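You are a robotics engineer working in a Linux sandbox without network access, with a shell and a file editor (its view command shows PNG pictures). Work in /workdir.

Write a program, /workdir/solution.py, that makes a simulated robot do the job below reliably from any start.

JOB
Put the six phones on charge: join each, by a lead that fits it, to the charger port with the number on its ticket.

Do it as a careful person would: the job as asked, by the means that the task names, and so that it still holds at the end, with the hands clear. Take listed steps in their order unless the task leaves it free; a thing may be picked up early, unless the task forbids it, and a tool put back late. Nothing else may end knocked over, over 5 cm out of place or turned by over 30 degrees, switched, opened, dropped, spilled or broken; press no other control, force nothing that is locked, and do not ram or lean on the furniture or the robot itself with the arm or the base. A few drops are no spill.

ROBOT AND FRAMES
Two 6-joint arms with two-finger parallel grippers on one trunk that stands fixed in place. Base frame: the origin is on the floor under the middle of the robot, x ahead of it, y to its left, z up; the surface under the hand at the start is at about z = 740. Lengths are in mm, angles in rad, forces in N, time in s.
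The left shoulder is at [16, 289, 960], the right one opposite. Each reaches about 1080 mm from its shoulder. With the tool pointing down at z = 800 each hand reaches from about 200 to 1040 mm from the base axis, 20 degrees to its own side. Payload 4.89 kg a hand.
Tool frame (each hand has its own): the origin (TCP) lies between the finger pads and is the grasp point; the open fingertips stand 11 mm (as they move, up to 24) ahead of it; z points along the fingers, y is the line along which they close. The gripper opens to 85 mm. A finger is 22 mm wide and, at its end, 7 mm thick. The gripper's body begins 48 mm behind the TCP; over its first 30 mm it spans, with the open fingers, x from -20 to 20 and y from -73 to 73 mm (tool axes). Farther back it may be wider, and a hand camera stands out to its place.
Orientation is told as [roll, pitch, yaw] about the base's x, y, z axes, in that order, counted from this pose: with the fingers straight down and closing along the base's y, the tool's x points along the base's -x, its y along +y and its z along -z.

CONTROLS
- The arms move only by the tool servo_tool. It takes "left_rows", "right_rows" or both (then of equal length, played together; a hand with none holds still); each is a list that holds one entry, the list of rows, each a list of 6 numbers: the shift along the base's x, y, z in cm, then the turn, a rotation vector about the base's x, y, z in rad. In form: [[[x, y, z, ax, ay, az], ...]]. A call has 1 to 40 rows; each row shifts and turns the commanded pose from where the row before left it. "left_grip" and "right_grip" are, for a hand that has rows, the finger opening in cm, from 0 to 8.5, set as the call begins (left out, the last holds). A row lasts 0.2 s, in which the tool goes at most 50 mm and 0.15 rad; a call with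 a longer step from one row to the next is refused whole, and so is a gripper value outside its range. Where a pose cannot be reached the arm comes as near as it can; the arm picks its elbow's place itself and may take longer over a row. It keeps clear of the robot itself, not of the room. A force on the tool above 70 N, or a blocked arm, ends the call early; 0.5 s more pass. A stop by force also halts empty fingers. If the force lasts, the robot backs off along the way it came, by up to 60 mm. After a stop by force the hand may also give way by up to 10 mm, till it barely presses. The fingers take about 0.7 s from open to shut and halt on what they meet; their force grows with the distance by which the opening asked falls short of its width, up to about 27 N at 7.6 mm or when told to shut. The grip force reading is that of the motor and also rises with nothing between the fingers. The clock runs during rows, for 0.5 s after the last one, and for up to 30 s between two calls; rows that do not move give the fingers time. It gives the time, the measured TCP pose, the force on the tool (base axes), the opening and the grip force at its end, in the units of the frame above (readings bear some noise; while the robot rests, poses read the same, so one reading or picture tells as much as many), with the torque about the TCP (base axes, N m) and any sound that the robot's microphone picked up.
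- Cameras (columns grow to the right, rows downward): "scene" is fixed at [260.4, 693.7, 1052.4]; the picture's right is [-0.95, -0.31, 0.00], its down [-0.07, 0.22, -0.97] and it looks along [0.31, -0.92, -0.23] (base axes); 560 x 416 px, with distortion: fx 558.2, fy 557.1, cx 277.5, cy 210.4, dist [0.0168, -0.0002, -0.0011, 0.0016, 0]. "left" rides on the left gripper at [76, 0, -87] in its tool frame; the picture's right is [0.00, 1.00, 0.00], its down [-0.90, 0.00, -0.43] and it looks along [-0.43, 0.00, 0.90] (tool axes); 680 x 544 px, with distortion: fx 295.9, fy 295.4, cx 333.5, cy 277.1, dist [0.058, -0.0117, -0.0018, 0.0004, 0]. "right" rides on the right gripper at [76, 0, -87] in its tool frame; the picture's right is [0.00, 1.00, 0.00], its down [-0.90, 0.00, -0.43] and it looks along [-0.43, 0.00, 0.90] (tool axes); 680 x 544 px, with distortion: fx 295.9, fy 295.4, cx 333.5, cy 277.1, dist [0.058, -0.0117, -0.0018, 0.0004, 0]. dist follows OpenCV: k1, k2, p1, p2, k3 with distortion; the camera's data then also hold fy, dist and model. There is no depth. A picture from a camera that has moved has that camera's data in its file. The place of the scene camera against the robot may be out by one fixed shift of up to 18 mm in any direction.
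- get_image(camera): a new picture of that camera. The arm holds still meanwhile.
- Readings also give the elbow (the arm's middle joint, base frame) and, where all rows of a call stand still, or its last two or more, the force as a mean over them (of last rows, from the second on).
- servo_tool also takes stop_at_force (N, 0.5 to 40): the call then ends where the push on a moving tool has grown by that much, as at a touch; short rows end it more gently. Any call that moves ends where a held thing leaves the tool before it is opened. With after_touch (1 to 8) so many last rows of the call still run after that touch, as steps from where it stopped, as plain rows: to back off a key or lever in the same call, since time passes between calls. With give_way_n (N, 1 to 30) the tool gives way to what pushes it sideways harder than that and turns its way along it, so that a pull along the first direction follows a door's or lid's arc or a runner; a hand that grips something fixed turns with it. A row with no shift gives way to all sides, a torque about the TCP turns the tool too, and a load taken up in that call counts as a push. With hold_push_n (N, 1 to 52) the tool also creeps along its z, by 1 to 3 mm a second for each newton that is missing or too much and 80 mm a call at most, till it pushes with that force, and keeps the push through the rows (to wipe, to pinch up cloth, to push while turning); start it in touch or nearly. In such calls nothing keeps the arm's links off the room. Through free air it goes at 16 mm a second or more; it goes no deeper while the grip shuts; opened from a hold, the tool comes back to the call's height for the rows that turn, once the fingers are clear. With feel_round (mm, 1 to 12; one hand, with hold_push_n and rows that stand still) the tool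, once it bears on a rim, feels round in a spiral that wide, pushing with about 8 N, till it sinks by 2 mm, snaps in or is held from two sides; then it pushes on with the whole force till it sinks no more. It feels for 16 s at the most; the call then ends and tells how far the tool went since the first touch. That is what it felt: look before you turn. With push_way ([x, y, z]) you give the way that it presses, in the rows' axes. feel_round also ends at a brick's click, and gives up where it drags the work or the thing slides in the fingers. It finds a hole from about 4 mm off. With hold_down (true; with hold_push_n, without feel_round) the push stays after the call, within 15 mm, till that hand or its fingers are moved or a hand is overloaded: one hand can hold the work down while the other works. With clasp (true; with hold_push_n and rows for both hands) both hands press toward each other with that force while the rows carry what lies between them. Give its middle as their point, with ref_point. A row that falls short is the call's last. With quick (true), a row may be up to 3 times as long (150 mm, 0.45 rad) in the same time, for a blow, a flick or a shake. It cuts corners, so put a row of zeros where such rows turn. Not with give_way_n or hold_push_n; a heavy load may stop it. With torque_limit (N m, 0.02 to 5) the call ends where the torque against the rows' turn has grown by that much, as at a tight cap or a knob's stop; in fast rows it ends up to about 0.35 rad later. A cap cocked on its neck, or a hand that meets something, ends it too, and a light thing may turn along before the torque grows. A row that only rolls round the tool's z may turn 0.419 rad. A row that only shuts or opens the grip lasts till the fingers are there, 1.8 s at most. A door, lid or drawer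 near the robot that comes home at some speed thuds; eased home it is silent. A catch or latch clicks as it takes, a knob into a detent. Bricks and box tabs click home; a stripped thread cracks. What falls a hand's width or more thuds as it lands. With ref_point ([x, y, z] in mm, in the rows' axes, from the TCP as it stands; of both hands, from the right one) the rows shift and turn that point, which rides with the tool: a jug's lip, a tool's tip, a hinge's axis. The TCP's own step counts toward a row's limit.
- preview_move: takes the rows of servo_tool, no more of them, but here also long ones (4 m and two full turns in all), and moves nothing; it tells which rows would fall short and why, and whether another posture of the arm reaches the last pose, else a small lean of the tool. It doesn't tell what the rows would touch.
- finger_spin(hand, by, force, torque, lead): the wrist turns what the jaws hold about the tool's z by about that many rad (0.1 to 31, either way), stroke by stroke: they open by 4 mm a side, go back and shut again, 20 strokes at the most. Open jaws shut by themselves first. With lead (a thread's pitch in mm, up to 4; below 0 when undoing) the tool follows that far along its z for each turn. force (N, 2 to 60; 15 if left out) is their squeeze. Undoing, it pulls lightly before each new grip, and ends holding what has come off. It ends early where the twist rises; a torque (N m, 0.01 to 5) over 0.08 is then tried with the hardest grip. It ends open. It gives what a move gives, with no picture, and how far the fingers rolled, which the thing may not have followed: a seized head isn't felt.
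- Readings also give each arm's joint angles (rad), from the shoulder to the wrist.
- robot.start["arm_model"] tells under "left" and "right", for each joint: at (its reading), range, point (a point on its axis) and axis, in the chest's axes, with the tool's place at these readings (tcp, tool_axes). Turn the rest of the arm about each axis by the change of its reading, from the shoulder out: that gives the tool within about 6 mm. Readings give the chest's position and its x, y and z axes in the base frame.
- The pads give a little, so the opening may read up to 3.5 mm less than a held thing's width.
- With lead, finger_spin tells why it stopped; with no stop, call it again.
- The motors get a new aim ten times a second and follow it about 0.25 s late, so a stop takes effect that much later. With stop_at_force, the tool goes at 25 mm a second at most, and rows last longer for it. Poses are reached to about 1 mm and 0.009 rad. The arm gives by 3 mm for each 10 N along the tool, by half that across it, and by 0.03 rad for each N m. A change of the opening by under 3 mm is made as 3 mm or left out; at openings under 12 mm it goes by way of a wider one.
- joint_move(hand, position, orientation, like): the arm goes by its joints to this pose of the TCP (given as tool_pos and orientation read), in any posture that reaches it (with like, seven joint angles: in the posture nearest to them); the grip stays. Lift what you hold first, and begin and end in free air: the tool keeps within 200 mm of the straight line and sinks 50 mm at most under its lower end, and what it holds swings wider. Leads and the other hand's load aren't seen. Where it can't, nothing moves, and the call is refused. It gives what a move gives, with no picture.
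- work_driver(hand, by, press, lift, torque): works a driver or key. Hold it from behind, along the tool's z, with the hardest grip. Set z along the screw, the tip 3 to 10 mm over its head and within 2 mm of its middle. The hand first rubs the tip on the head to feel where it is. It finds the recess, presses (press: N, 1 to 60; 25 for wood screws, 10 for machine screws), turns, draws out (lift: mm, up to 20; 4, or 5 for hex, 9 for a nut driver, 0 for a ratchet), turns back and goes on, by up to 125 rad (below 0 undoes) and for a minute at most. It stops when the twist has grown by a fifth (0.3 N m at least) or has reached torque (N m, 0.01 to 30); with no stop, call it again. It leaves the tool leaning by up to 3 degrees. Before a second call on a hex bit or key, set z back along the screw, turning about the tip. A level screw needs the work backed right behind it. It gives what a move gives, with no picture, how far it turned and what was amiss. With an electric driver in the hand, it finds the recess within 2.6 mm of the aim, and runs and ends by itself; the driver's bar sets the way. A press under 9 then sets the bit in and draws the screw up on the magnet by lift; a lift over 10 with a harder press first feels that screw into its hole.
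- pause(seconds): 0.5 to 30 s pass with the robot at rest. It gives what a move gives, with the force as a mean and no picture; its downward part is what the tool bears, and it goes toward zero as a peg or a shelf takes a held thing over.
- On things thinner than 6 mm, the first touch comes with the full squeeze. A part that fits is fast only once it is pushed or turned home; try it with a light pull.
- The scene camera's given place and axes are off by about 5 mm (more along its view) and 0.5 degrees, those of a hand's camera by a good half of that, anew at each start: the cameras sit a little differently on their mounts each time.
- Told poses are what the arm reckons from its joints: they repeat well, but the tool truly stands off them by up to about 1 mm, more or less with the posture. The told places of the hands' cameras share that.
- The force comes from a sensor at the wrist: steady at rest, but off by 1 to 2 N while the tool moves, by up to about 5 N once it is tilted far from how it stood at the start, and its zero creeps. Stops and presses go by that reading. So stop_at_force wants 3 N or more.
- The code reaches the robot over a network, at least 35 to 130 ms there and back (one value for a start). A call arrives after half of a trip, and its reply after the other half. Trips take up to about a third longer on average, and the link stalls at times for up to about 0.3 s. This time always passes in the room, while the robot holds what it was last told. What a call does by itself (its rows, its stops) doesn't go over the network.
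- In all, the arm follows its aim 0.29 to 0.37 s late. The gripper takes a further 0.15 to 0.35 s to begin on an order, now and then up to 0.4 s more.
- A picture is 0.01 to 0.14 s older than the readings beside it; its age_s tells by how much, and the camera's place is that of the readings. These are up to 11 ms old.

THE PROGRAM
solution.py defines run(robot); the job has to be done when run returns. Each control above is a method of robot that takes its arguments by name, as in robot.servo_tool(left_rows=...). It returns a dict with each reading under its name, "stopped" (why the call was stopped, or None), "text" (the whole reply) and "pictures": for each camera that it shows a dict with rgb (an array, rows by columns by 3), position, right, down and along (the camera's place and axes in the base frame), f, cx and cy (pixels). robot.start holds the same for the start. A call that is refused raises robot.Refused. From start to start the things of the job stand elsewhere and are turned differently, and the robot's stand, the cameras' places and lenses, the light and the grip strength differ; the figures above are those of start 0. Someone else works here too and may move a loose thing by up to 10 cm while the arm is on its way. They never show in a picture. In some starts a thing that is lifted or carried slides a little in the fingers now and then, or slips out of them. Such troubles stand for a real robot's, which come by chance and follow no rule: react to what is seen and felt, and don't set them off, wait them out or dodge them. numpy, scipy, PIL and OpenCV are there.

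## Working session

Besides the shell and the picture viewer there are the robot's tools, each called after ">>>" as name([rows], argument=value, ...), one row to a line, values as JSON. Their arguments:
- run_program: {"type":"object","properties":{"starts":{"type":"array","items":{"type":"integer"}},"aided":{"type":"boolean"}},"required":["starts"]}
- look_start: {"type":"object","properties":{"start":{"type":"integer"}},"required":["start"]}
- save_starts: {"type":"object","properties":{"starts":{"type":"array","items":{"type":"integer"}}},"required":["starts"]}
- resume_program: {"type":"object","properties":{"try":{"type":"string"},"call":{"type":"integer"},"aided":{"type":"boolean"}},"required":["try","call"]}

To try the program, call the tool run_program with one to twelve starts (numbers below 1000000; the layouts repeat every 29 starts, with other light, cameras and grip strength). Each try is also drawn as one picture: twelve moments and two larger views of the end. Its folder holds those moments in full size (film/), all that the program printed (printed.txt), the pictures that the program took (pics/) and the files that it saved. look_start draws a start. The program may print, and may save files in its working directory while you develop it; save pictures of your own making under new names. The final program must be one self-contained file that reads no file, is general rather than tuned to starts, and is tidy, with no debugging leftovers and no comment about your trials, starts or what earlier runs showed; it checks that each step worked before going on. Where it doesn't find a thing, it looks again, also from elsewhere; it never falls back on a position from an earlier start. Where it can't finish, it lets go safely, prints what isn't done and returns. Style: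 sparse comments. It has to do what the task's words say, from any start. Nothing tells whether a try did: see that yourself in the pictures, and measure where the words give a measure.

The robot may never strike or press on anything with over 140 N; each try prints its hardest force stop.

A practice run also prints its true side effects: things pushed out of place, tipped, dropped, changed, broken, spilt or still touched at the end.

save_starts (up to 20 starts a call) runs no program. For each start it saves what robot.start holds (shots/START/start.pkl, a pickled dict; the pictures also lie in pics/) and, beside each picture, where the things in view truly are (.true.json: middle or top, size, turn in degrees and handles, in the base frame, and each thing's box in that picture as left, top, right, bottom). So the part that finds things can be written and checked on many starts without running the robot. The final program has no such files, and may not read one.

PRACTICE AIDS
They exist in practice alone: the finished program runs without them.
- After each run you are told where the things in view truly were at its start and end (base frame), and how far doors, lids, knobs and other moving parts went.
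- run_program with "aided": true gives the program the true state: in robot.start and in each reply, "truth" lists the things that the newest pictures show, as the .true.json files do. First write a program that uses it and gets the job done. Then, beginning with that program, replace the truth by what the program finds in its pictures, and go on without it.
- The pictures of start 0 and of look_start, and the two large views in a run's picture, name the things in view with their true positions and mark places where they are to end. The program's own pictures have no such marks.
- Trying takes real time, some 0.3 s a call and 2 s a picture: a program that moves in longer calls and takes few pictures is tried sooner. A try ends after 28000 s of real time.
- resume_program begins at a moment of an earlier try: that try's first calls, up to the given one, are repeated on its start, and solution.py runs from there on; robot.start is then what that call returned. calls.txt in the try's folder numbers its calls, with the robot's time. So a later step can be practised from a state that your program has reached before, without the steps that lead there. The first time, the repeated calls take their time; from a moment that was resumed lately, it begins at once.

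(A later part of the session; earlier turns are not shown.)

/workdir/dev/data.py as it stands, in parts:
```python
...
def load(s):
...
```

View /workdir/out/m1.png

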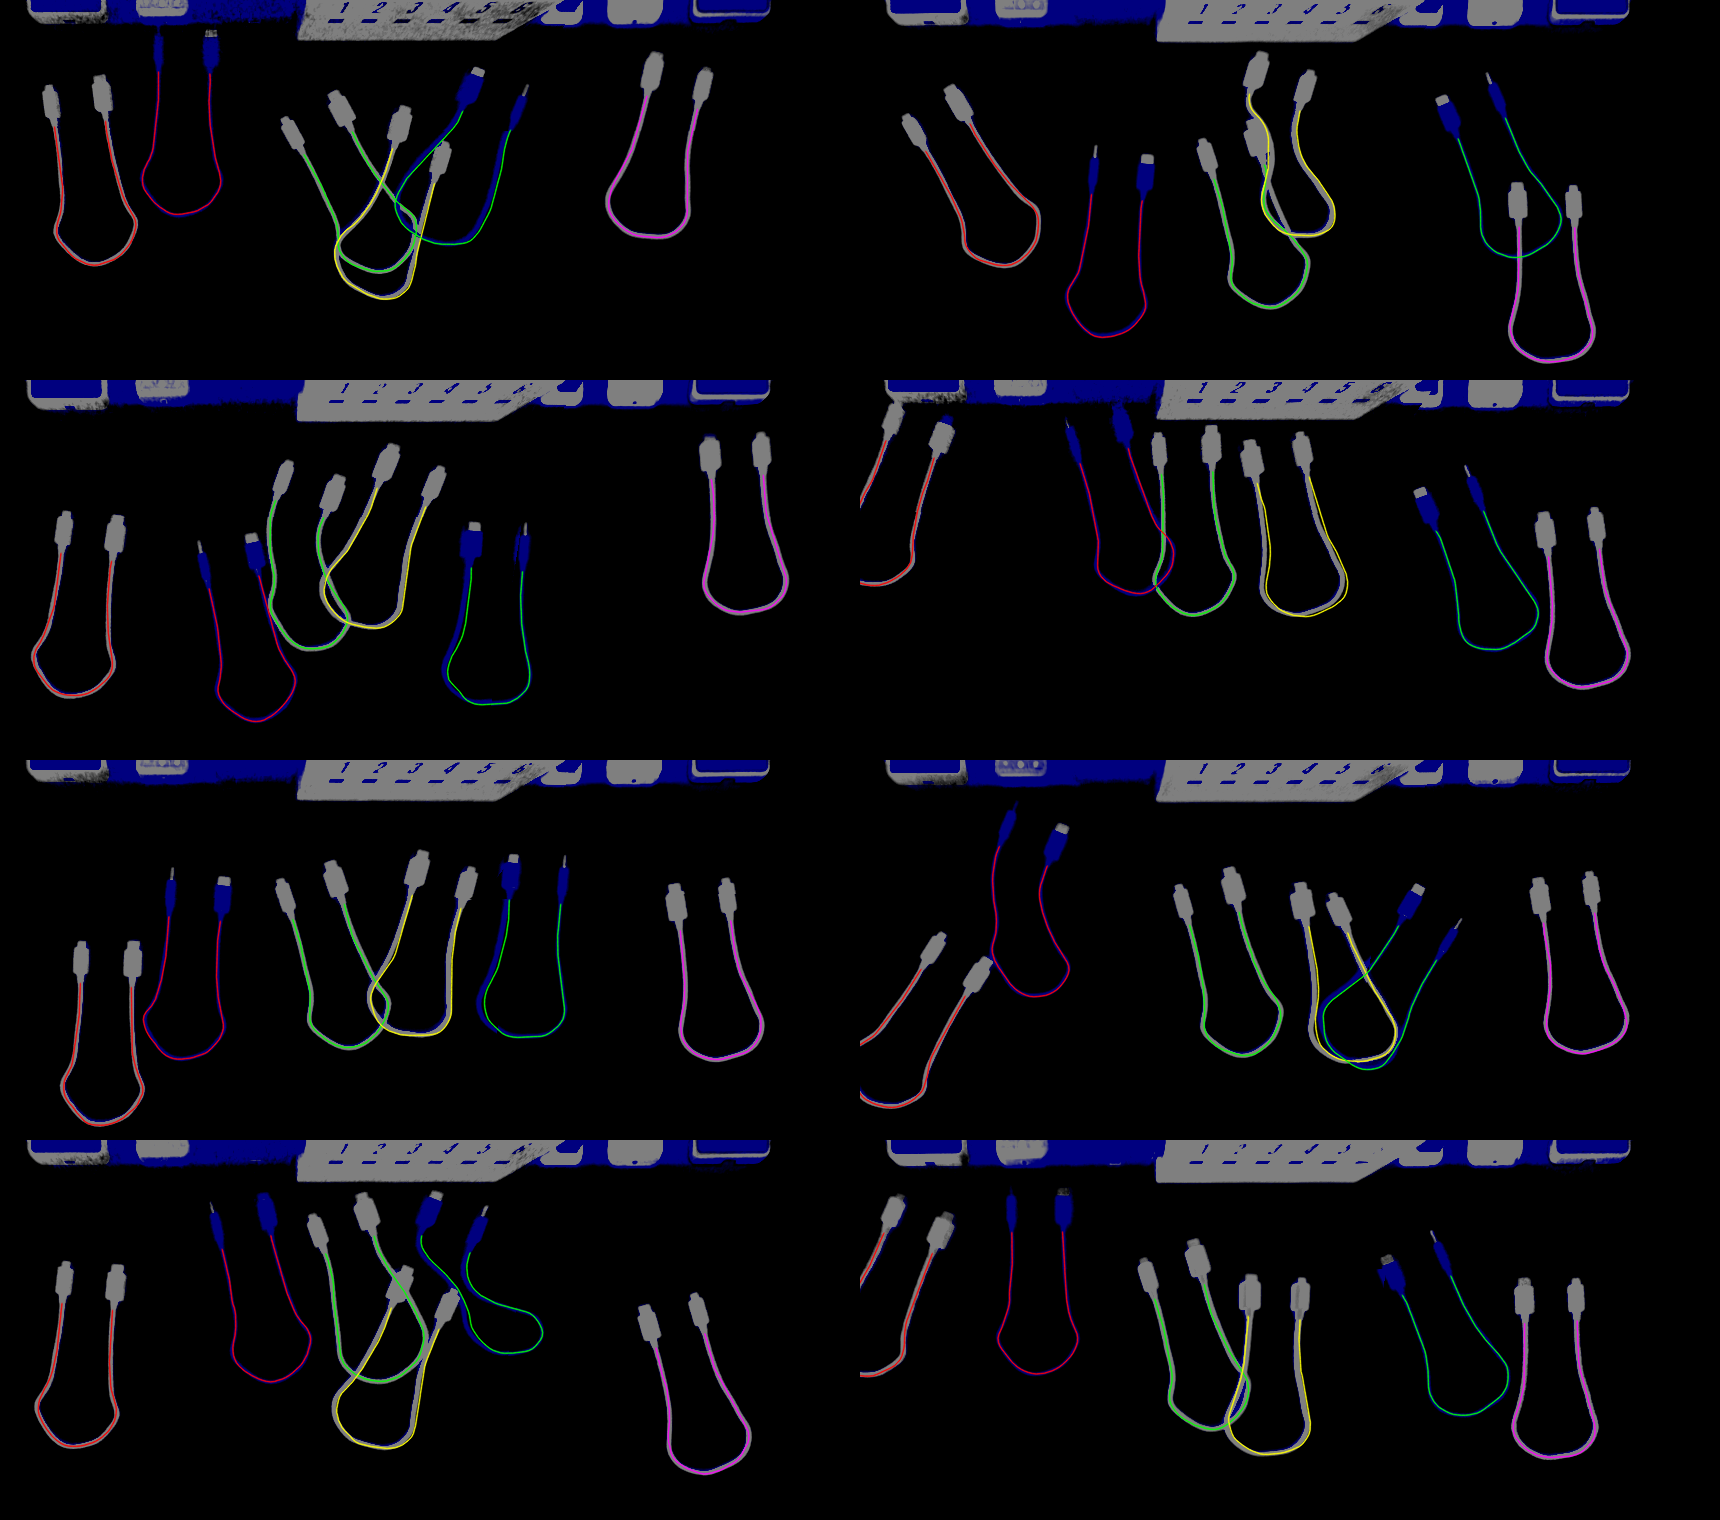

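```bash
cd /workdir; ls; ls dev; wc -l dev/*.py; cat dev/core.py
```

```text
dev
out
pics
runs
shots
solution.py
start0
__pycache__
base.py
base2.py
cam.py
chart.py
collect.py
core.py
data.py
fixture.py
mont.py
pads.py
pads2.py
t1.py
t2.py
t3.py
t4.py
t5.py
t6.py
tracer.py
   29 dev/base.py
   38 dev/base2.py
   29 dev/cam.py
  144 dev/chart.py
   39 dev/collect.py
  182 dev/core.py
   23 dev/data.py
   68 dev/fixture.py
   13 dev/mont.py
   52 dev/pads.py
   26 dev/pads2.py
   21 dev/t1.py
   18 dev/t2.py
   13 dev/t3.py
   16 dev/t4.py
   31 dev/t5.py
   25 dev/t6.py
   46 dev/tracer.py
  813 total
import cv2
import numpy as np
from scipy import ndimage, optimize
from scipy.spatial.transform import Rotation

TABLE = 740.0
OPEN = 85.0
UP = np.array([0.0, 0.0, 1.0])
STILL = [0.0] * 6


class Unable(Exception):
    pass


def attitude(yaw=0.0, pitch=0.0, roll=0.0):
    return Rotation.from_euler("xyz", [roll, pitch, yaw]).as_matrix() @ np.diag([-1.0, 1.0, -1.0])


def sample(image, uv):
    flat = np.asarray(uv, np.float32).reshape(1, -1, 2)
    values = [cv2.remap(image, flat[:, i:i + 32000], None, cv2.INTER_LINEAR, borderMode=cv2.BORDER_REPLICATE)
              for i in range(0, flat.shape[1], 32000)]
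    return np.concatenate(values, 1).reshape(np.shape(uv)[:-1])


def blur(image, sigma):
    return cv2.GaussianBlur(image, (0, 0), sigma)


def disc(size):
    return cv2.getStructuringElement(cv2.MORPH_ELLIPSE, (size, size))


class View:
    """A picture with its camera; fix is the mount's shift and turn in the camera's axes."""

    def __init__(self, picture, fix=np.zeros(6)):
        u, _, v = np.linalg.svd([picture[k] for k in ("right", "down", "along")])
        self.origin = np.asarray(picture["position"], float) + fix[:3] @ u @ v
        self.axes = Rotation.from_rotvec(fix[3:]).as_matrix() @ u @ v
        self.focal = np.array([picture["f"], picture.get("fy", picture["f"])])
        self.centre = np.array([picture["cx"], picture["cy"]])
        self.dist = np.asarray(picture.get("dist", np.zeros(5)), float)
        self.rgb = picture["rgb"]

    def project(self, points):
        q = (np.asarray(points, float) - self.origin) @ self.axes.T
        depth = np.maximum(q[..., 2], 1e-3)
        x, y = q[..., 0] / depth, q[..., 1] / depth
        r = np.minimum(x * x + y * y, 3.0)
        k1, k2, p1, p2, k3 = self.dist
        gain = 1 + r * (k1 + r * (k2 + r * k3))
        bent = [x * gain + 2 * p1 * x * y + p2 * (r + 2 * x * x), y * gain + p1 * (r + 2 * y * y) + 2 * p2 * x * y]
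        return np.stack(bent, -1) * self.focal + self.centre

    def drop(self, points, height):
        """Where the lines of sight through points meet a level plane."""
        rays = np.asarray(points, float) - self.origin
        return self.origin + rays * ((height - self.origin[2]) / rays[..., 2:])

    def warp(self, image, points):
        uv = self.project(points).astype(np.float32)
        return cv2.remap(image, uv[..., 0], uv[..., 1], cv2.INTER_LINEAR)


def calibrate(picture, position, axes, opening):
    """The hand camera's mounting error, from the grey backs of the two open finger pads."""
    spots = []
    for side in (1, -1):
        inner, outer = side * (opening / 2 + 1.27), side * (opening / 2 + 6.5)
        spots += [[11, inner, z, 0, side, 0] for z in np.linspace(-24.5, 5, 16)]
        spots += [[11, outer, z, 0, -side, 0] for z in np.linspace(-24.5, -3, 12)]
        spots += [[11, y, -26.5, 0, 0, 1] for y in np.linspace(inner + 1.5 * side, outer - side, 6)]
    spots = np.array(spots)
    points, inward = position + spots[:, :3] @ axes.T, spots[:, 3:] @ axes.T
    grey = picture["rgb"].astype(np.float32).mean(2)
    view, soft = View(picture), blur(grey, 1.5)
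    steps = [np.arange(-span, span + 0.1, 0.8) for span in (7.2, 7.2, 12.8)]
    shifts = np.stack(np.meshgrid(*steps), -1).reshape(-1, 1, 3)
    bright, dark = (sample(soft, view.project((points + s * inward)[::2] - shifts @ view.axes)) for s in (0.7, -0.7))
    fix = np.r_[shifts[np.sqrt(np.clip(bright - dark, 0, None)).sum(1).argmax(), 0], 0, 0, 0]
    grey = blur(grey, 0.7)
    spread = np.array([2, 2, 4, 0.003, 0.003, 0.003])
    for reach in (4, 2, 2):
        view = View(picture, fix)
        uv = view.project(points)
        normal = (view.project(points + np.cross(inward, axes[:, 0])) - uv)[:, ::-1] * [1, -1]
        normal *= ((view.project(points + inward) - uv) * normal).sum(1, keepdims=True)
        normal /= np.linalg.norm(normal, axis=1, keepdims=True)
        offsets = np.arange(-reach, reach + 0.01, 0.1)
        bright, dark = (sample(grey, uv[:, None] + (offsets[:, None] + s) * normal[:, None]) for s in (0.7, -0.7))
        weight = np.clip(bright - dark - 0.6 * (bright - dark).max(1, keepdims=True), 1e-6, None)
        edge = uv + (weight @ offsets / weight.sum(1))[:, None] * normal

        def misfit(f):
            return np.r_[((View(picture, f).project(points) - edge) * normal).sum(1) / 0.3, f / spread]

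        fix = optimize.least_squares(misfit, fix, loss="soft_l1", x_scale=spread).x
    return fix, np.abs(misfit(fix)[:-6]).mean() * 0.3


class Hand:
    """One arm: its readings, its commanded pose and its camera."""

    def __init__(self, robot, side):
        self.robot, self.side = robot, side
        self.sign = 1 if side == "left" else -1
        self.read(robot.start)
        self.aim, self.aim_axes = self.position, self.axes
        picture = robot.start["pictures"][side]
        self.fix, _ = calibrate(picture, self.position, self.axes, self.opening)
        self.lens = (View(picture, self.fix).origin - self.position) @ self.axes

    def read(self, reply):
        self.position = np.array(reply[self.side + "_tool_pos"])
        self.axes = attitude(*reply[self.side + "_orientation"][::-1])
        self.force = np.array(reply[self.side + "_force"])
        self.opening = reply[self.side + "_gripper_width"]

    def rows(self, path, step):
        rows = []
        for position, axes in path:
            shift = np.asarray(position) - self.aim
            turn = Rotation.from_matrix(axes @ self.aim_axes.T).as_rotvec()
            count = int(np.ceil(max(1, np.linalg.norm(shift) / step, np.linalg.norm(turn) / 0.14)))
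            rows += [np.r_[shift / 10, turn] / count] * count
            self.aim, self.aim_axes = np.array(position, float), axes
        return [list(map(float, row)) for row in rows]

    def viewpoint(self, lens, axes):
        """The tool pose that puts the camera at lens."""
        return np.asarray(lens, float) - axes @ self.lens, axes

    def look(self):
        view = View(self.robot.get_image(camera=self.side)["pictures"][self.side], self.fix)
        view.finger_row = view.project(self.position + self.axes @ [11, 0, 27 - self.opening / 6.5])[1] - 4
        return view


def move(paths, step=45.0, grip=None, rest=0, **options):
    """Play the hands' paths, lists of (position, axes), together."""
    rows = {hand: hand.rows(path, step) for hand, path in paths.items()}
    length = max(map(len, rows.values())) + rest
    for first in range(0, length, 40):
        orders = dict(options)
        for hand, own in rows.items():
            orders[hand.side + "_rows"] = [(own + [STILL] * length)[first:min(first + 40, length)]]
            if grip is not None:
                orders[hand.side + "_grip"] = float(grip) / 10
        reply = hand.robot.servo_tool(**orders)
        if reply["stopped"]:
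            break
    for hand in paths:
        hand.read(reply)
        if reply["stopped"]:
            hand.aim, hand.aim_axes = hand.position, hand.axes
    return reply


def level_grid(x0, x1, y0, y1, height, cell=1.0):
    x, y = np.meshgrid(np.arange(x0, x1, cell), np.arange(y0, y1, cell), indexing="ij")
    return np.stack([x, y, np.full_like(x, height)], -1)


def find_charger(view):
    """Front face x and middle y of the one broad white box with dark print on it."""
    grid = level_grid(450, 1150, -500, 400, TABLE + 56, 2.0)
    rgb = view.warp(view.rgb, grid).astype(np.float32)
    low = rgb.min(2)
    pale = (low > 0.72 * rgb.max(2)) & (low > 0.5 * np.percentile(low, 99))
    solid = ndimage.binary_fill_holes(cv2.morphologyEx(pale.astype(np.uint8), cv2.MORPH_CLOSE, disc(3)))
    labels, count = ndimage.label(cv2.morphologyEx(solid.astype(np.uint8), cv2.MORPH_OPEN, np.ones((17, 25))))
    for label in range(1, count + 1):
        blob = labels == label
        points = grid[blob]
        depth, width = np.ptp(points[:, :2], axis=0)
        if 70 < depth < 200 and 160 < width < 280 and (~pale[blob]).mean() > 0.02:
            rear = points[points[:, 0] > points[:, 0].max() - 60]
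            front = view.drop([np.percentile(points[:, 0], 0.5), 0, TABLE + 56], TABLE)[0]
            return front, (rear[:, 1].min() + rear[:, 1].max()) / 2
    return None
```

```bash
cd /workdir; cat dev/fixture.py dev/chart.py dev/tracer.py
```

```text
from core import *

HOLES = {"wide": (13.6, 5.7), "flat": (9.7, 3.6), "round": (4.7, 4.7)}


def find_digits(view, face, y0, y1, height):
    """Bold dark digits on a pale ground, left to right, as (y, picture of the digit)."""
    grid = level_grid(face - 2, face + 150, y0, y1, height, 0.5)
    rgb = blur(view.warp(view.rgb, grid).astype(np.float32), 0.8)
    low, red = rgb.min(2), rgb[..., 0]
    ground = cv2.morphologyEx(cv2.morphologyEx(low, cv2.MORPH_OPEN, disc(11)), cv2.MORPH_CLOSE, np.ones((1, 57)))
    ink = (1 - red / (ground + 1)) * (ground > 0.4 * np.percentile(ground, 98))
    labels, _ = ndimage.label(cv2.morphologyEx((ink > 0.45).astype(np.uint8), cv2.MORPH_OPEN, disc(3)))
    digits = []
    for label, (rows, cols) in enumerate(ndimage.find_objects(labels), 1):
        tall, wide = rows.stop - rows.start, cols.stop - cols.start
        if 28 < tall < 64 and 0.2 < wide / tall < 0.9 and (low[rows, cols] > 0.75 * ground[rows, cols]).any():
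            middle = (cols.start + cols.stop - 1) / 2, (rows.start + rows.stop - 1) / 2
            patch = cv2.getRectSubPix(blur((labels == label).astype(np.float32), 1.0), (tall, tall), middle)
            patch = cv2.resize(patch, (24, 24), interpolation=cv2.INTER_AREA).ravel()
            patch -= patch.mean()
            digits.append((y0 + middle[0] / 2, patch / np.linalg.norm(patch)))
    return sorted(digits, key=lambda digit: -digit[0])


def outline(kind, grow):
    half = np.array(HOLES[kind]) / 2
    if kind == "round":
        angles = np.linspace(0, 2 * np.pi, 32, endpoint=False)
        return (half[0] + grow) * np.c_[0 * angles, np.cos(angles), np.sin(angles)]
    long_sides = [[0, y, s * (half[1] + grow)] for s in (1, -1) for y in np.linspace(1 - half[0], half[0] - 1, 10)]
    ends = [[0, s * (half[0] + grow), z] for s in (1, -1) for z in np.linspace(0.8 - half[1], half[1] - 0.8, 6)]
    return np.array(long_sides + ends)


def find_socket(views, guess, kinds):
    """Triangulate the dark hole in its pale rim near guess: its place, kind and contrast."""
    views = sorted(views, key=lambda view: abs(view.origin[1] - guess[1]))[:3]
    views = [view for view in views if abs(view.origin[1] - guess[1]) < 110]
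    images = [blur(np.log(view.rgb.mean(2, dtype=np.float32) + 10), 0.4) for view in views]
    across = np.arange(-16, 16.1, 0.4)
    plane = np.stack(np.meshgrid([0], across, across, indexing="ij"), -1)[0] + guess
    found = []
    for kind in kinds:
        rim, hole = outline(kind, 0.45), outline(kind, -0.45)
        kernel = np.zeros((41, 41), np.float32)
        for ring, weight in ((outline(kind, 0.4), 1), (outline(kind, -0.8), -1)):
            np.add.at(kernel, tuple(np.rint(ring[:, 1:] / 0.4 + 20).astype(int).T), weight)
        peaks = []
        for depth in np.arange(-24, 6, 0.5):
            points = plane + [depth, 0, 0]
            response = cv2.matchTemplate(sum(v.warp(i, points) for v, i in zip(views, images)), kernel, cv2.TM_CCORR)
            row, col = np.unravel_index(response.argmax(), response.shape)
            peaks.append((response.max(), points[row + 20, col + 20]))

        def contrast(p):
            return np.mean([sample(i, v.project(p + rim)) - sample(i, v.project(p + hole))
                            for v, i in zip(views, images)])

        place = climb(contrast, max(peaks, key=lambda peak: peak[0])[1], [0.3] * 3)
        found.append((place, kind, contrast(place)))
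    return max(found, key=lambda item: item[2])


def climb(score, start, steps):
    simplex = start + np.r_[np.zeros((1, len(start))), np.diag(steps)]
    options = {"initial_simplex": simplex, "xatol": 0.01, "fatol": 1e-3, "maxfev": 250}
    return optimize.minimize(lambda p: -score(p), start, method="Nelder-Mead", options=options).x
from fixture import *
from collections import namedtuple
from functools import lru_cache

Shape = namedtuple("Shape", "width height nose nose_width")
SHAPES = {"wide": Shape(16, 9, 9, 12.3), "flat": Shape(12, 8, 7, 8.4), "round": Shape(9, 9, 14, 3.4)}
BODY, RELIEF = 25.0, 10.0
AXIS = TABLE + 4.5


def ahead(heading):
    return np.stack([np.cos(heading), np.sin(heading), 0 * heading], -1)


def wrap(angle):
    return (angle + np.pi) % (2 * np.pi) - np.pi


class Chart:
    """A plan of the table from pictures taken at one place: what is white, black or bare mat."""

    def __init__(self, views, x0, x1, y0, y1, cell):
        self.view, self.corner, self.cell = views[0], np.array([x0, y0]), cell
        self.grid = level_grid(x0, x1, y0, y1, AXIS, cell)
        self.seen = np.zeros(self.grid.shape[:2], bool)
        self.white, self.black = np.zeros((2,) + self.seen.shape, np.float32)
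        for view in views:
            uv = view.project(self.grid)
            seen = (uv > 3).all(2) & (uv[..., 0] < view.rgb.shape[1] - 4) & (uv[..., 1] < view.finger_row)
            fresh = seen & ~self.seen
            for own, new in zip((self.white, self.black), self.unmix(view, seen)):
                own[fresh] = new[fresh]
            self.seen |= seen
        self.cover = self.white + self.black

    def unmix(self, view, seen):
        pixels = view.rgb[::3, ::3].reshape(-1, 3).astype(np.float32)
        pale = pixels[pixels.min(1) >= np.percentile(pixels.min(1), 98)].mean(0)
        balance = pale.mean() / pale
        pixels *= balance
        mat = np.median(pixels[pixels[:, 1] > 1.25 * pixels[:, 0] + 5], axis=0)
        tint = mat - mat.mean()
        rgb = view.warp(view.rgb.astype(np.float32) * balance, self.grid)
        light = rgb.mean(2)
        green = rgb @ (tint * mat.mean() / (tint @ tint))
        bare = ((blur(green, 1) > 0.65 * blur(light, 1) + 2) & seen).astype(np.float32)
        small = [cv2.resize(layer, None, fx=self.cell / 4, fy=self.cell / 4, interpolation=cv2.INTER_AREA)
                 for layer in (light * bare, green * bare, bare)]
        small = [cv2.resize(blur(layer, 2) + 0.02 * blur(layer, 10) + 1e-5 * layer.mean(), bare.shape[::-1])
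                 for layer in small]
        mat_light, mat_green = small[0] / small[2], small[1] / small[2]
        stray = np.linalg.norm(rgb - light[..., None] - green[..., None] * tint / mat.mean(), axis=2) / (light + 25)
        green = np.clip(green / mat_green, 0, 1) * np.clip((0.45 - stray) / 0.2, 0, 1)
        bright = np.maximum(mat_light, 0.8 * np.median(mat_light))
        cover = np.clip((0.72 - green) / 0.5, 0, 1)
        white = cover * np.clip((light / bright - 0.95) / 0.25, 0, 1)
        black = cover - white
        return white, black

    def at(self, layer, points):
        return sample(layer, ((np.asarray(points)[..., :2] - self.corner) / self.cell)[..., ::-1])

    def slope(self, points):
        """How far on the chart a point at these places shifts for each mm of height."""
        return (points[..., :2] - self.view.origin[:2]) / (self.view.origin[2] - AXIS)


class Plug:
    def __init__(self, kind, colour, pose, score=1.0):
        self.kind, self.colour, self.score, self.shape = kind, colour, score, SHAPES[kind]
        self.middle = np.array([pose[0], pose[1], TABLE + self.shape.height / 2])
        self.heading = float(wrap(pose[2]))

    def point(self, along, across=0.0):
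        return (self.middle + np.multiply.outer(along, ahead(self.heading))
                + np.multiply.outer(across, ahead(self.heading + np.pi / 2)))


@lru_cache
def plug_edges(shape):
    """Rows of: place along and across, outward normal, half height, weight, is metal."""
    w, h, n, end = shape.width / 2, shape.height / 2 - 1, shape.nose_width / 2, BODY / 2
    rows = [[a, w, 0, 1, h, 1, 0] for a in np.linspace(2 - end, end - 2, 7)]
    rows += [[-end, b, -1, 0, h, (w - 3) / 2.5, 0] for b in np.linspace(4, max(4, w - 1), 2)]
    rows += [[end, (w + n) / 2, 1, 0, h, 1, 0], [end + shape.nose, n / 2, 1, 0, 0.5, 1.5, 1]]
    rows += [[end + a * shape.nose, n, 0, 1, 1, 0.7, 1] for a in (0.4, 0.75)]
    rows += [[-end - a, b, 0, 1, 1, 0.8, 0] for a, b in ((4, 3), (8, 2.5), (13, 2))]
    return np.r_[rows, np.array(rows) * [1, -1, 1, -1, 1, 1, 1]]


def plug_score(chart, kind, colour, poses, margin):
    """How well plugs at these poses (x, y, heading) fit the chart, 1 at best."""
    edges, layer = plug_edges(SHAPES[kind]), getattr(chart, colour)
    place, normal, (half, weight, metal) = edges[:, :2] @ [1, 1j], edges[:, 2:4] @ [1, 1j], edges[:, 4:].T
    middle, turn = poses[:, :2] @ [[1], [1j]], np.exp(1j * poses[:, 2:])
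    rims = np.array([place - normal * np.minimum(margin, np.abs(place.imag)), place + normal * margin])
    lean = np.multiply.outer([1, -1], chart.slope(poses) @ [[1], [1j]] * half)
    points = middle + turn * rims[:, None, None] + lean
    within, beyond = np.where(metal, chart.at(chart.cover, planar(points)), chart.at(layer, planar(points))).min(1)
    core = chart.at(layer, planar(middle + turn * np.linspace(-9, 9, 5))).mean(1)
    return (within - beyond) @ weight / weight.sum() + 0.5 * (core - 1)


def planar(numbers):
    return np.stack([numbers.real, numbers.imag], -1)


def fit_plug(chart, kind, colour, pose):
    around = np.stack(np.meshgrid(*[[0, -1, 1]] * 3), -1).reshape(-1, 3) * [1, 1, 0.06]
    finest = max(1.2 * chart.cell, 0.8)
    for step, margin in ((1.6, 2.2), (0.8, 1.5), (0.5, finest), (0.2, finest)):
        for _ in range(4):
            scores = plug_score(chart, kind, colour, pose + step * around, margin)
            pose = (pose + step * around)[scores.argmax()]
            if scores.argmax() == 0:
                break
    return Plug(kind, colour, pose, scores.max())


def find_plugs(chart, allowed):
    """Likely plugs in the allowed cells of the chart, best first; they may overlap."""
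    found = []
    for colour, kinds in (("white", ("wide", "flat")), ("black", ("wide", "round"))):
        mass = blur(getattr(chart, colour), 3 / chart.cell)
        seeds = (mass > 0.62) & (mass > cv2.dilate(mass, disc(int(5 / chart.cell) | 1)) - 0.03) & allowed
        seeds = chart.grid[seeds][:, :2]
        seeds = seeds[np.unique(np.round(seeds / 3), axis=0, return_index=True)[1]]
        poses = np.c_[np.repeat(seeds, 24, 0), np.tile(np.arange(24) * np.pi / 12, len(seeds))]
        scores = np.max([plug_score(chart, kind, colour, poses, 2.5) for kind in kinds], 0) if len(seeds) else [0]
        while np.max(scores) > 0.38:
            pose = poses[scores.argmax()]
            found += [fit_plug(chart, kind, colour, pose) for kind in kinds]
            scores[(np.hypot(*(poses - pose)[:, :2].T) < 7) & (np.abs(wrap(poses[:, 2] - pose[2])) < 0.7)] = 0
    return sorted(found, key=lambda plug: -plug.score)


def distinct(plugs):
    kept = []
    spine = np.linspace(-20, 14, 12)
    for plug in plugs:
        gaps = (np.linalg.norm(plug.point(spine[3:])[:, None] - other.point(spine), axis=2) for other in kept)
        if all(gap.min(1).mean() > 8.5 for gap in gaps):
            kept.append(plug)
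    return kept
from chart import *

CABLE = 335.0
STRIDE = 4.0


def merged(first, second, colour):
    """The cost of a cable of this colour passing each cell, from the first chart where it has seen the cell."""
    own, cover = (np.where(first.seen, getattr(first, name), getattr(second, name)) for name in (colour, "cover"))
    own = blur(own, 1.0)
    cost = 1 - np.maximum(own / max(0.5, np.percentile(own[own > 0.3], 30)) * 0.9, 0.6 * blur(cover, 1.0))
    return np.where(first.seen | second.seen, np.clip(cost, 0, 1), 0.6).astype(np.float32)


def trace(chart, cost, start, heading, goals):
    """Beam search along a cable. Gives the best (cost, path) to each goal, a (place, heading), and the free path."""
    turns = np.arange(-4, 5) * 0.11
    place, heading, total = np.array([complex(*start[:2])]), np.array([heading]), np.zeros(1)
    history, arrivals = [(place, None)], [(np.inf, None, 0)] * len(goals)
    for step in range(1, int((CABLE + 45) / STRIDE)):
        parent = np.repeat(np.arange(len(place)), len(turns))
        heading = (heading[:, None] + turns).ravel()
        place = place[parent] + STRIDE * np.exp(1j * heading)
        total = (total[:, None] + 5 * turns ** 2).ravel() + 3 * chart.at(cost, planar(place)) ** 2
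        order = np.argsort(total)
        order = order[total[order] < total[order[0]] + 14]
        bins = np.rint(np.c_[planar(place) / 2, wrap(heading) / 0.2][order]) @ [1e6, 1e2, 1]
        keep = order[np.sort(np.unique(bins, return_index=True)[1])[:500]]
        place, heading, total = place[keep], heading[keep], total[keep]
        history.append((place, parent[keep]))
        for index, (goal, way) in enumerate(goals if step * STRIDE > CABLE - 70 else ()):
            miss = (complex(*goal[:2]) - place) * np.exp(-1j * way)
            length = step * STRIDE + miss.real
            final = (total + (miss.imag / 2.5) ** 2 + (miss.real / 4) ** 2 + (wrap(heading - way) / 0.45) ** 2
                     + 4 * np.log1p(((length - CABLE) / 9) ** 2))
            if final.min() < arrivals[index][0]:
                arrivals[index] = final.min(), step, final.argmin()

    def path(step, index):
        points = []
        for places, parents in history[step::-1]:
            points.append(places[index])
            index = 0 if parents is None else parents[index]
        return planar(np.array(points[::-1]))

    return [(value, path(step, index)) for value, step, index in arrivals], path(40, 0)
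```

```bash
cd /workdir; cat dev/collect.py dev/data.py dev/t6.py; cat solution.py
```

```text
import pickle, json
from core import *
class Rec:
    def __init__(s,robot): s.robot=robot; s.start=robot.start; s.Refused=robot.Refused; s.log=[]; s.tag=''
    def __getattr__(s,n):
        def f(**k):
            r=getattr(s.robot,n)(**k); s.log.append((s.tag,n,k,dict(r)))
            if r.get('stopped'): print('STOP',s.tag,r['stopped'])
            return r
        return f
def run(robot):
    import time; t0=time.time(); print('t0',t0)
    robot=Rec(robot)
    try: go(robot)
    finally:
        pickle.dump((dict(robot.start),robot.log),open('log.pkl','wb')); print('t1',time.time(),time.time()-t0)
def go(robot):
    L,R=Hand(robot,'left'),Hand(robot,'right')
    park={L:(np.array([480,380,1120]),attitude()),R:(np.array([480,-380,1120]),attitude())}
    robot.tag='over'
    move({L:[L.viewpoint([620,20,1090],attitude(0,-.35))],R:[park[R]]},rest=1)
    face,yc=find_charger(L.look()); print(face,yc)
    robot.tag='near'
    move({h:[h.viewpoint([face-170,yc+h.sign*180,1020],attitude(0,-.3))] for h in (L,R)},rest=1); L.look(); R.look()
    robot.tag='far'
    move({h:[h.viewpoint([face-170,yc+h.sign*180,1020],attitude(0,.3))] for h in (L,R)},rest=1); L.look(); r=robot.get_image(camera='right')
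    truth=[t for t in robot.start['truth'] if 'plug' in t['name']]
    for h,o in ((L,R),(R,L)):
        robot.tag='top'
        move({h:[h.viewpoint([face-60,yc+h.sign*230,960],attitude(0,-.35))],o:[park[o]]},rest=1); h.look()
        if h is R: move({h:[h.viewpoint([face-60,yc,960],attitude(0,-.35))]},rest=1); h.look()
        robot.tag='front'
        for y in (315,230,148,75,0,-60):
            move({h:[h.viewpoint([face-128,yc+h.sign*y,843],attitude(0,-.6))]},rest=1); h.look()
        robot.tag='close'
        for t in truth:
            if (t['centre'][1]>yc+30)==(h is L):
                A=attitude(np.radians(t['yaw']+90),-.35); c=np.array(t['centre'])
                move({h:[h.viewpoint(c-165*A[:,2],A)]},rest=1); h.look()
import sys,pickle,glob,os; sys.path.insert(0,'/workdir/dev')
import numpy as np, cv2
from core import *
from mont import mont
np.set_printoptions(suppress=True,precision=2,linewidth=170)
RUNS={int(f.split('start')[1]):f for f in sorted(glob.glob('/workdir/runs/01[45]_start*'))}
class Fake:
    def __init__(s,start): s.start=start
def load(s):
    start,log=pickle.load(open(RUNS[s]+'/log.pkl','rb'))
    H={c:Hand(Fake(start),c) for c in ('left','right')}; out={}
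    for tag,n,k,r in log:
        if n=='servo_tool':
            for h in H.values(): h.read(r)
        if n=='get_image':
            c=k['camera']; v=View(r['pictures'][c],H[c].fix); v.side=c; v.truth=r.get('truth'); v.tool=(H[c].position,H[c].axes); v.finger_row=v.project(H[c].position+H[c].axes@[11,0,14])[1]-4; v.told=r['pictures'][c]
            out.setdefault(tag,[]).append(v)
    return out,H,start
def save(ims,cols,scale=1.0,name='m1'):
    mont([np.ascontiguousarray(i[...,::-1]) if i.ndim==3 else i for i in ims],cols,f'/workdir/out/{name}.png',scale)
def layout(s):
    t=open(RUNS[s]+'/printed.txt').read().split('\n')[1].split(); f,y=map(float,t)
    return round((f-679)/50)*50+679, round((y+20)/50)*50-20
from data import *
from tracer import *
import time
ims=[];LL=[]
for s in sorted(RUNS):
    V,H,st=load(s); face,yc=layout(s); F=[];C=[]
    for i,sg in ((0,1),(1,-1)):
        c=Chart([V['far'][i],V['near'][i]],face-400,face+40,yc-520,yc+520,1.0); C.append(c)
        ok=(c.grid[...,0]<face+np.where(abs(c.grid[...,1]-yc)<105,-4,12)); F+=find_plugs(c,ok&(sg*(c.grid[...,1]-yc)>-20)&(abs(c.grid[...,1]-yc)<470))
    F=distinct(sorted(F,key=lambda p:-p.score))[:12]; t0=time.time()
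    im=(np.dstack([np.where(C[0].seen,C[0].white,C[1].white)*.5]*2+[np.where(C[0].seen,C[0].cover,C[1].cover)*.5])*255).astype(np.uint8); out=[]
    for col in ('white','black'):
        T=sorted([p for p in F if p.colour==col and p.kind!='wide'],key=lambda p:-p.middle[1]); W=sorted([p for p in F if p.colour==col and p.kind=='wide'],key=lambda p:-p.middle[1])
        R=[]
        for t in T:
            a,b=C if t.middle[1]>yc else C[::-1]
            R.append(trace(a,merged(a,b,col),t.point(-22.5),t.heading+np.pi,[(w.point(-22.5),w.heading) for w in W])[0])
        M=np.minimum(np.array([[x[0] for x in r] for r in R]),60); i,j=optimize.linear_sum_assignment(M)
        for a,b in zip(i,j):
            P=R[a][b][1]; LL.append((len(P)-1)*4+(W[b].point(-22.5)[:2]-P[-1])@ahead(W[b].heading)[:2])
            cv2.polylines(im,[np.rint((P-C[0].corner)[:,::-1]*8).astype(np.int32)],False,[(255,0,0),(0,255,0),(255,255,0),(255,0,255)][a],1,cv2.LINE_AA,3)
        M2=M.copy(); M2[i,j]=60; out.append((j,M[i,j].round(0),M2.min(1).round(0)))
    print(s,*out[0],*out[1],round(time.time()-t0,1))
    if s in (0,1,4,6,8,9,10,13): ims.append(im[::-1,::-1][:380,120:-60])
print(np.mean(LL),np.std(LL),min(LL),max(LL)); save(ims,2,1)
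import sys
sys.path.insert(0,'/workdir/dev')
from collect import run
```

```bash
cd /workdir; ls runs runs/015_start0 runs/015_start0/film start0 start0/pics out; cat runs/015_start0/printed.txt | head; python -c "
import pickle
st,log=pickle.load(open('runs/015_start0/log.pkl','rb'))
print(st.keys())
for t in st['truth']: print(t)
print(st['arm_model'])
"
```

```text
out:
a.png
m1.png
m2.png

runs:
002_start1
004_start0
005_start0
006_start0
007_start0
008_start0
009_start0
010_start0
011_start0
012_start0
013_start0
014_start12
014_start22
014_start25
014_start4
015_start0
015_start1
015_start10
015_start11
015_start13
015_start2
015_start3
015_start5
015_start6
015_start7
015_start8
015_start9

runs/015_start0:
calls.txt
film
film.png
log.pkl
pics
printed.txt
solution.py

runs/015_start0/film:
00_0s.png
01_5s.png
02_11s.png
03_11s.png
04_17s.png
05_23s.png
06_28s.png
07_34s.png
08_40s.png
09_40s.png
10_46s.png
11_50s.png

start0:
pics

start0/pics:
000_left.json
000_left.png
000_right.json
000_right.png
000_scene.json
000_scene.png
t0 1798376811.5775616
681.9076284600517 -119.0
t1 1798376929.3475008 117.76993989944458
dict_keys(['stopped', 'text', 'time', 'left_tool_pos', 'left_orientation', 'left_force', 'left_wrist_torque', 'left_gripper_width', 'left_grasp_force', 'left_joint angles', 'left_elbow', 'right_tool_pos', 'right_orientation', 'right_force', 'right_wrist_torque', 'right_gripper_width', 'right_grasp_force', 'right_joint angles', 'right_elbow', 'chest position', 'chest axes', 'truth', 'pictures', 'arm_model'])
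{'name': 'white charging lead', 'centre': [518.0, 188.0, 742.0], 'corners': [[459.0, 204.0, 742.0], [469.0, 154.0, 742.0], [600.0, 174.0, 744.0], [593.0, 225.0, 744.0]], 'top_z': 744.0}
{'name': 'wide plug', 'centre': [620.0, 176.0, 744.0], 'size': [16.0, 9.0, 44.0], 'yaw': -82.0, 'tilt': 90, 'foot_top_z': [740.0, 749.0]}
{'name': 'small flat plug', 'centre': [612.0, 228.0, 744.0], 'size': [12.0, 8.0, 42.0], 'yaw': -82.0, 'tilt': 90, 'foot_top_z': [740.0, 748.0]}
{'name': 'black charging lead', 'centre': [567.0, 97.0, 742.0], 'corners': [[511.0, 122.0, 742.0], [513.0, 72.0, 742.0], [646.0, 69.0, 744.0], [647.0, 121.0, 744.0]], 'top_z': 744.0}
{'name': 'wide plug', 'centre': [666.0, 68.0, 744.0], 'size': [16.0, 9.0, 44.0], 'yaw': -92.0, 'tilt': 90, 'foot_top_z': [740.0, 749.0]}
{'name': 'round pin plug', 'centre': [670.0, 120.0, 744.0], 'size': [9.0, 9.0, 49.0], 'yaw': -92.0, 'tilt': 90, 'foot_top_z': [740.0, 749.0]}
{'name': 'white charging lead', 'centre': [506.0, -86.0, 742.0], 'corners': [[449.0, -86.0, 742.0], [471.0, -135.0, 742.0], [588.0, -72.0, 744.0], [565.0, -24.0, 744.0]], 'top_z': 744.0}
{'name': 'wide plug', 'centre': [605.0, -63.0, 744.0], 'size': [16.0, 9.0, 44.0], 'yaw': -62.0, 'tilt': 90, 'foot_top_z': [740.0, 749.0]}
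{'name': 'small flat plug', 'centre': [582.0, -14.0, 744.0], 'size': [12.0, 8.0, 42.0], 'yaw': -61.0, 'tilt': 90, 'foot_top_z': [740.0, 748.0]}
{'name': 'white charging lead', 'centre': [481.0, -106.0, 744.0], 'corners': [[420.0, -114.0, 742.0], [538.0, -156.0, 744.0], [571.0, -114.0, 746.0], [458.0, -57.0, 745.0]], 'top_z': 746.0}
{'name': 'wide plug', 'centre': [590.0, -120.0, 745.0], 'size': [16.0, 9.0, 44.0], 'yaw': -107.0, 'tilt': 87, 'foot_top_z': [739.0, 751.0]}
{'name': 'small flat plug', 'centre': [556.0, -162.0, 744.0], 'size': [12.0, 8.0, 42.0], 'yaw': -106.0, 'tilt': 90, 'foot_top_z': [740.0, 748.0]}
{'name': 'black charging lead', 'centre': [530.0, -173.0, 744.0], 'corners': [[476.0, -188.0, 742.0], [590.0, -232.0, 744.0], [609.0, -184.0, 744.0], [503.0, -120.0, 747.0]], 'top_z': 747.0}
{'name': 'wide plug', 'centre': [628.0, -191.0, 744.0], 'size': [16.0, 9.0, 44.0], 'yaw': -112.0, 'tilt': 90, 'foot_top_z': [740.0, 749.0]}
{'name': 'round pin plug', 'centre': [611.0, -240.0, 744.0], 'size': [9.0, 9.0, 49.0], 'yaw': -112.0, 'tilt': 90, 'foot_top_z': [740.0, 749.0]}
{'name': 'white charging lead', 'centre': [541.0, -376.0, 742.0], 'corners': [[487.0, -399.0, 742.0], [612.0, -419.0, 744.0], [623.0, -368.0, 744.0], [503.0, -333.0, 742.0]], 'top_z': 744.0}
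{'left': {'at': [0.32568, 0.18745, 0.0, 1.60483, 1.7928, 1.5708, 0.32638], 'range': [[-2.96706, 2.96706], [-1.65806, 1.95477], [0.0, 0.0], [0.03491, 2.86234], [-1.15192, 4.76475], [-2.96706, 2.96706], [-3.05433, 3.05433]], 'point': [[60.0, 420.0, 0.0], [15.9, 289.3, 0.0], [15.9, 289.3, 0.0], [132.8, 388.0, 417.5], [495.1, 265.7, 331.4], [454.5, 145.3, 331.4], [549.3, 113.3, 231.4]], 'axis': [[0.0, 0.0, -1.0], [0.3199, 0.9474, 0.0], [0.0, 0.0, 0.0], [0.3199, 0.9474, 0.0], [-0.3199, -0.9474, 0.0], [0.9474, -0.3199, 0.0003], [-0.0003, 0.0001, 1.0]], 'slides': [False, False, False, False, False, False, False], 'tcp': [549.3, 113.3, 89.4], 'tool_axes': [[-1.0, -0.0007, -0.0003], [-0.0007, 1.0, -0.0001], [0.0003, -0.0001, -1.0]]}, 'right': {'at': [-0.04485, -0.0836, 0.0, 1.74376, 1.66155, 1.57097, -0.04643], 'range': [[-2.96706, 2.96706], [-1.65806, 1.95477], [0.0, 0.0], [0.03491, 2.86234], [-1.15192, 4.76475], [-2.96706, 2.96706], [-3.05433, 3.05433]], 'point': [[60.0, -420.0, 0.0], [66.2, -282.1, 0.0], [66.2, -282.1, 0.0], [24.9, -411.4, 423.5], [414.9, -428.9, 388.5], [420.6, -302.1, 388.5], [520.7, -306.6, 288.7]], 'axis': [[0.0, 0.0, 1.0], [0.0449, 0.999, 0.0], [0.0, 0.0, 0.0], [0.0449, 0.999, 0.0], [-0.0449, -0.999, 0.0], [-0.999, 0.0449, -0.0015], [0.0014, -0.0002, -1.0]], 'slides': [False, False, False, False, False, False, False], 'tcp': [520.9, -306.6, 146.6], 'tool_axes': [[-1.0, -0.0015, -0.0014], [-0.0015, 1.0, -0.0002], [0.0014, -0.0002, -1.0]]}}
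```

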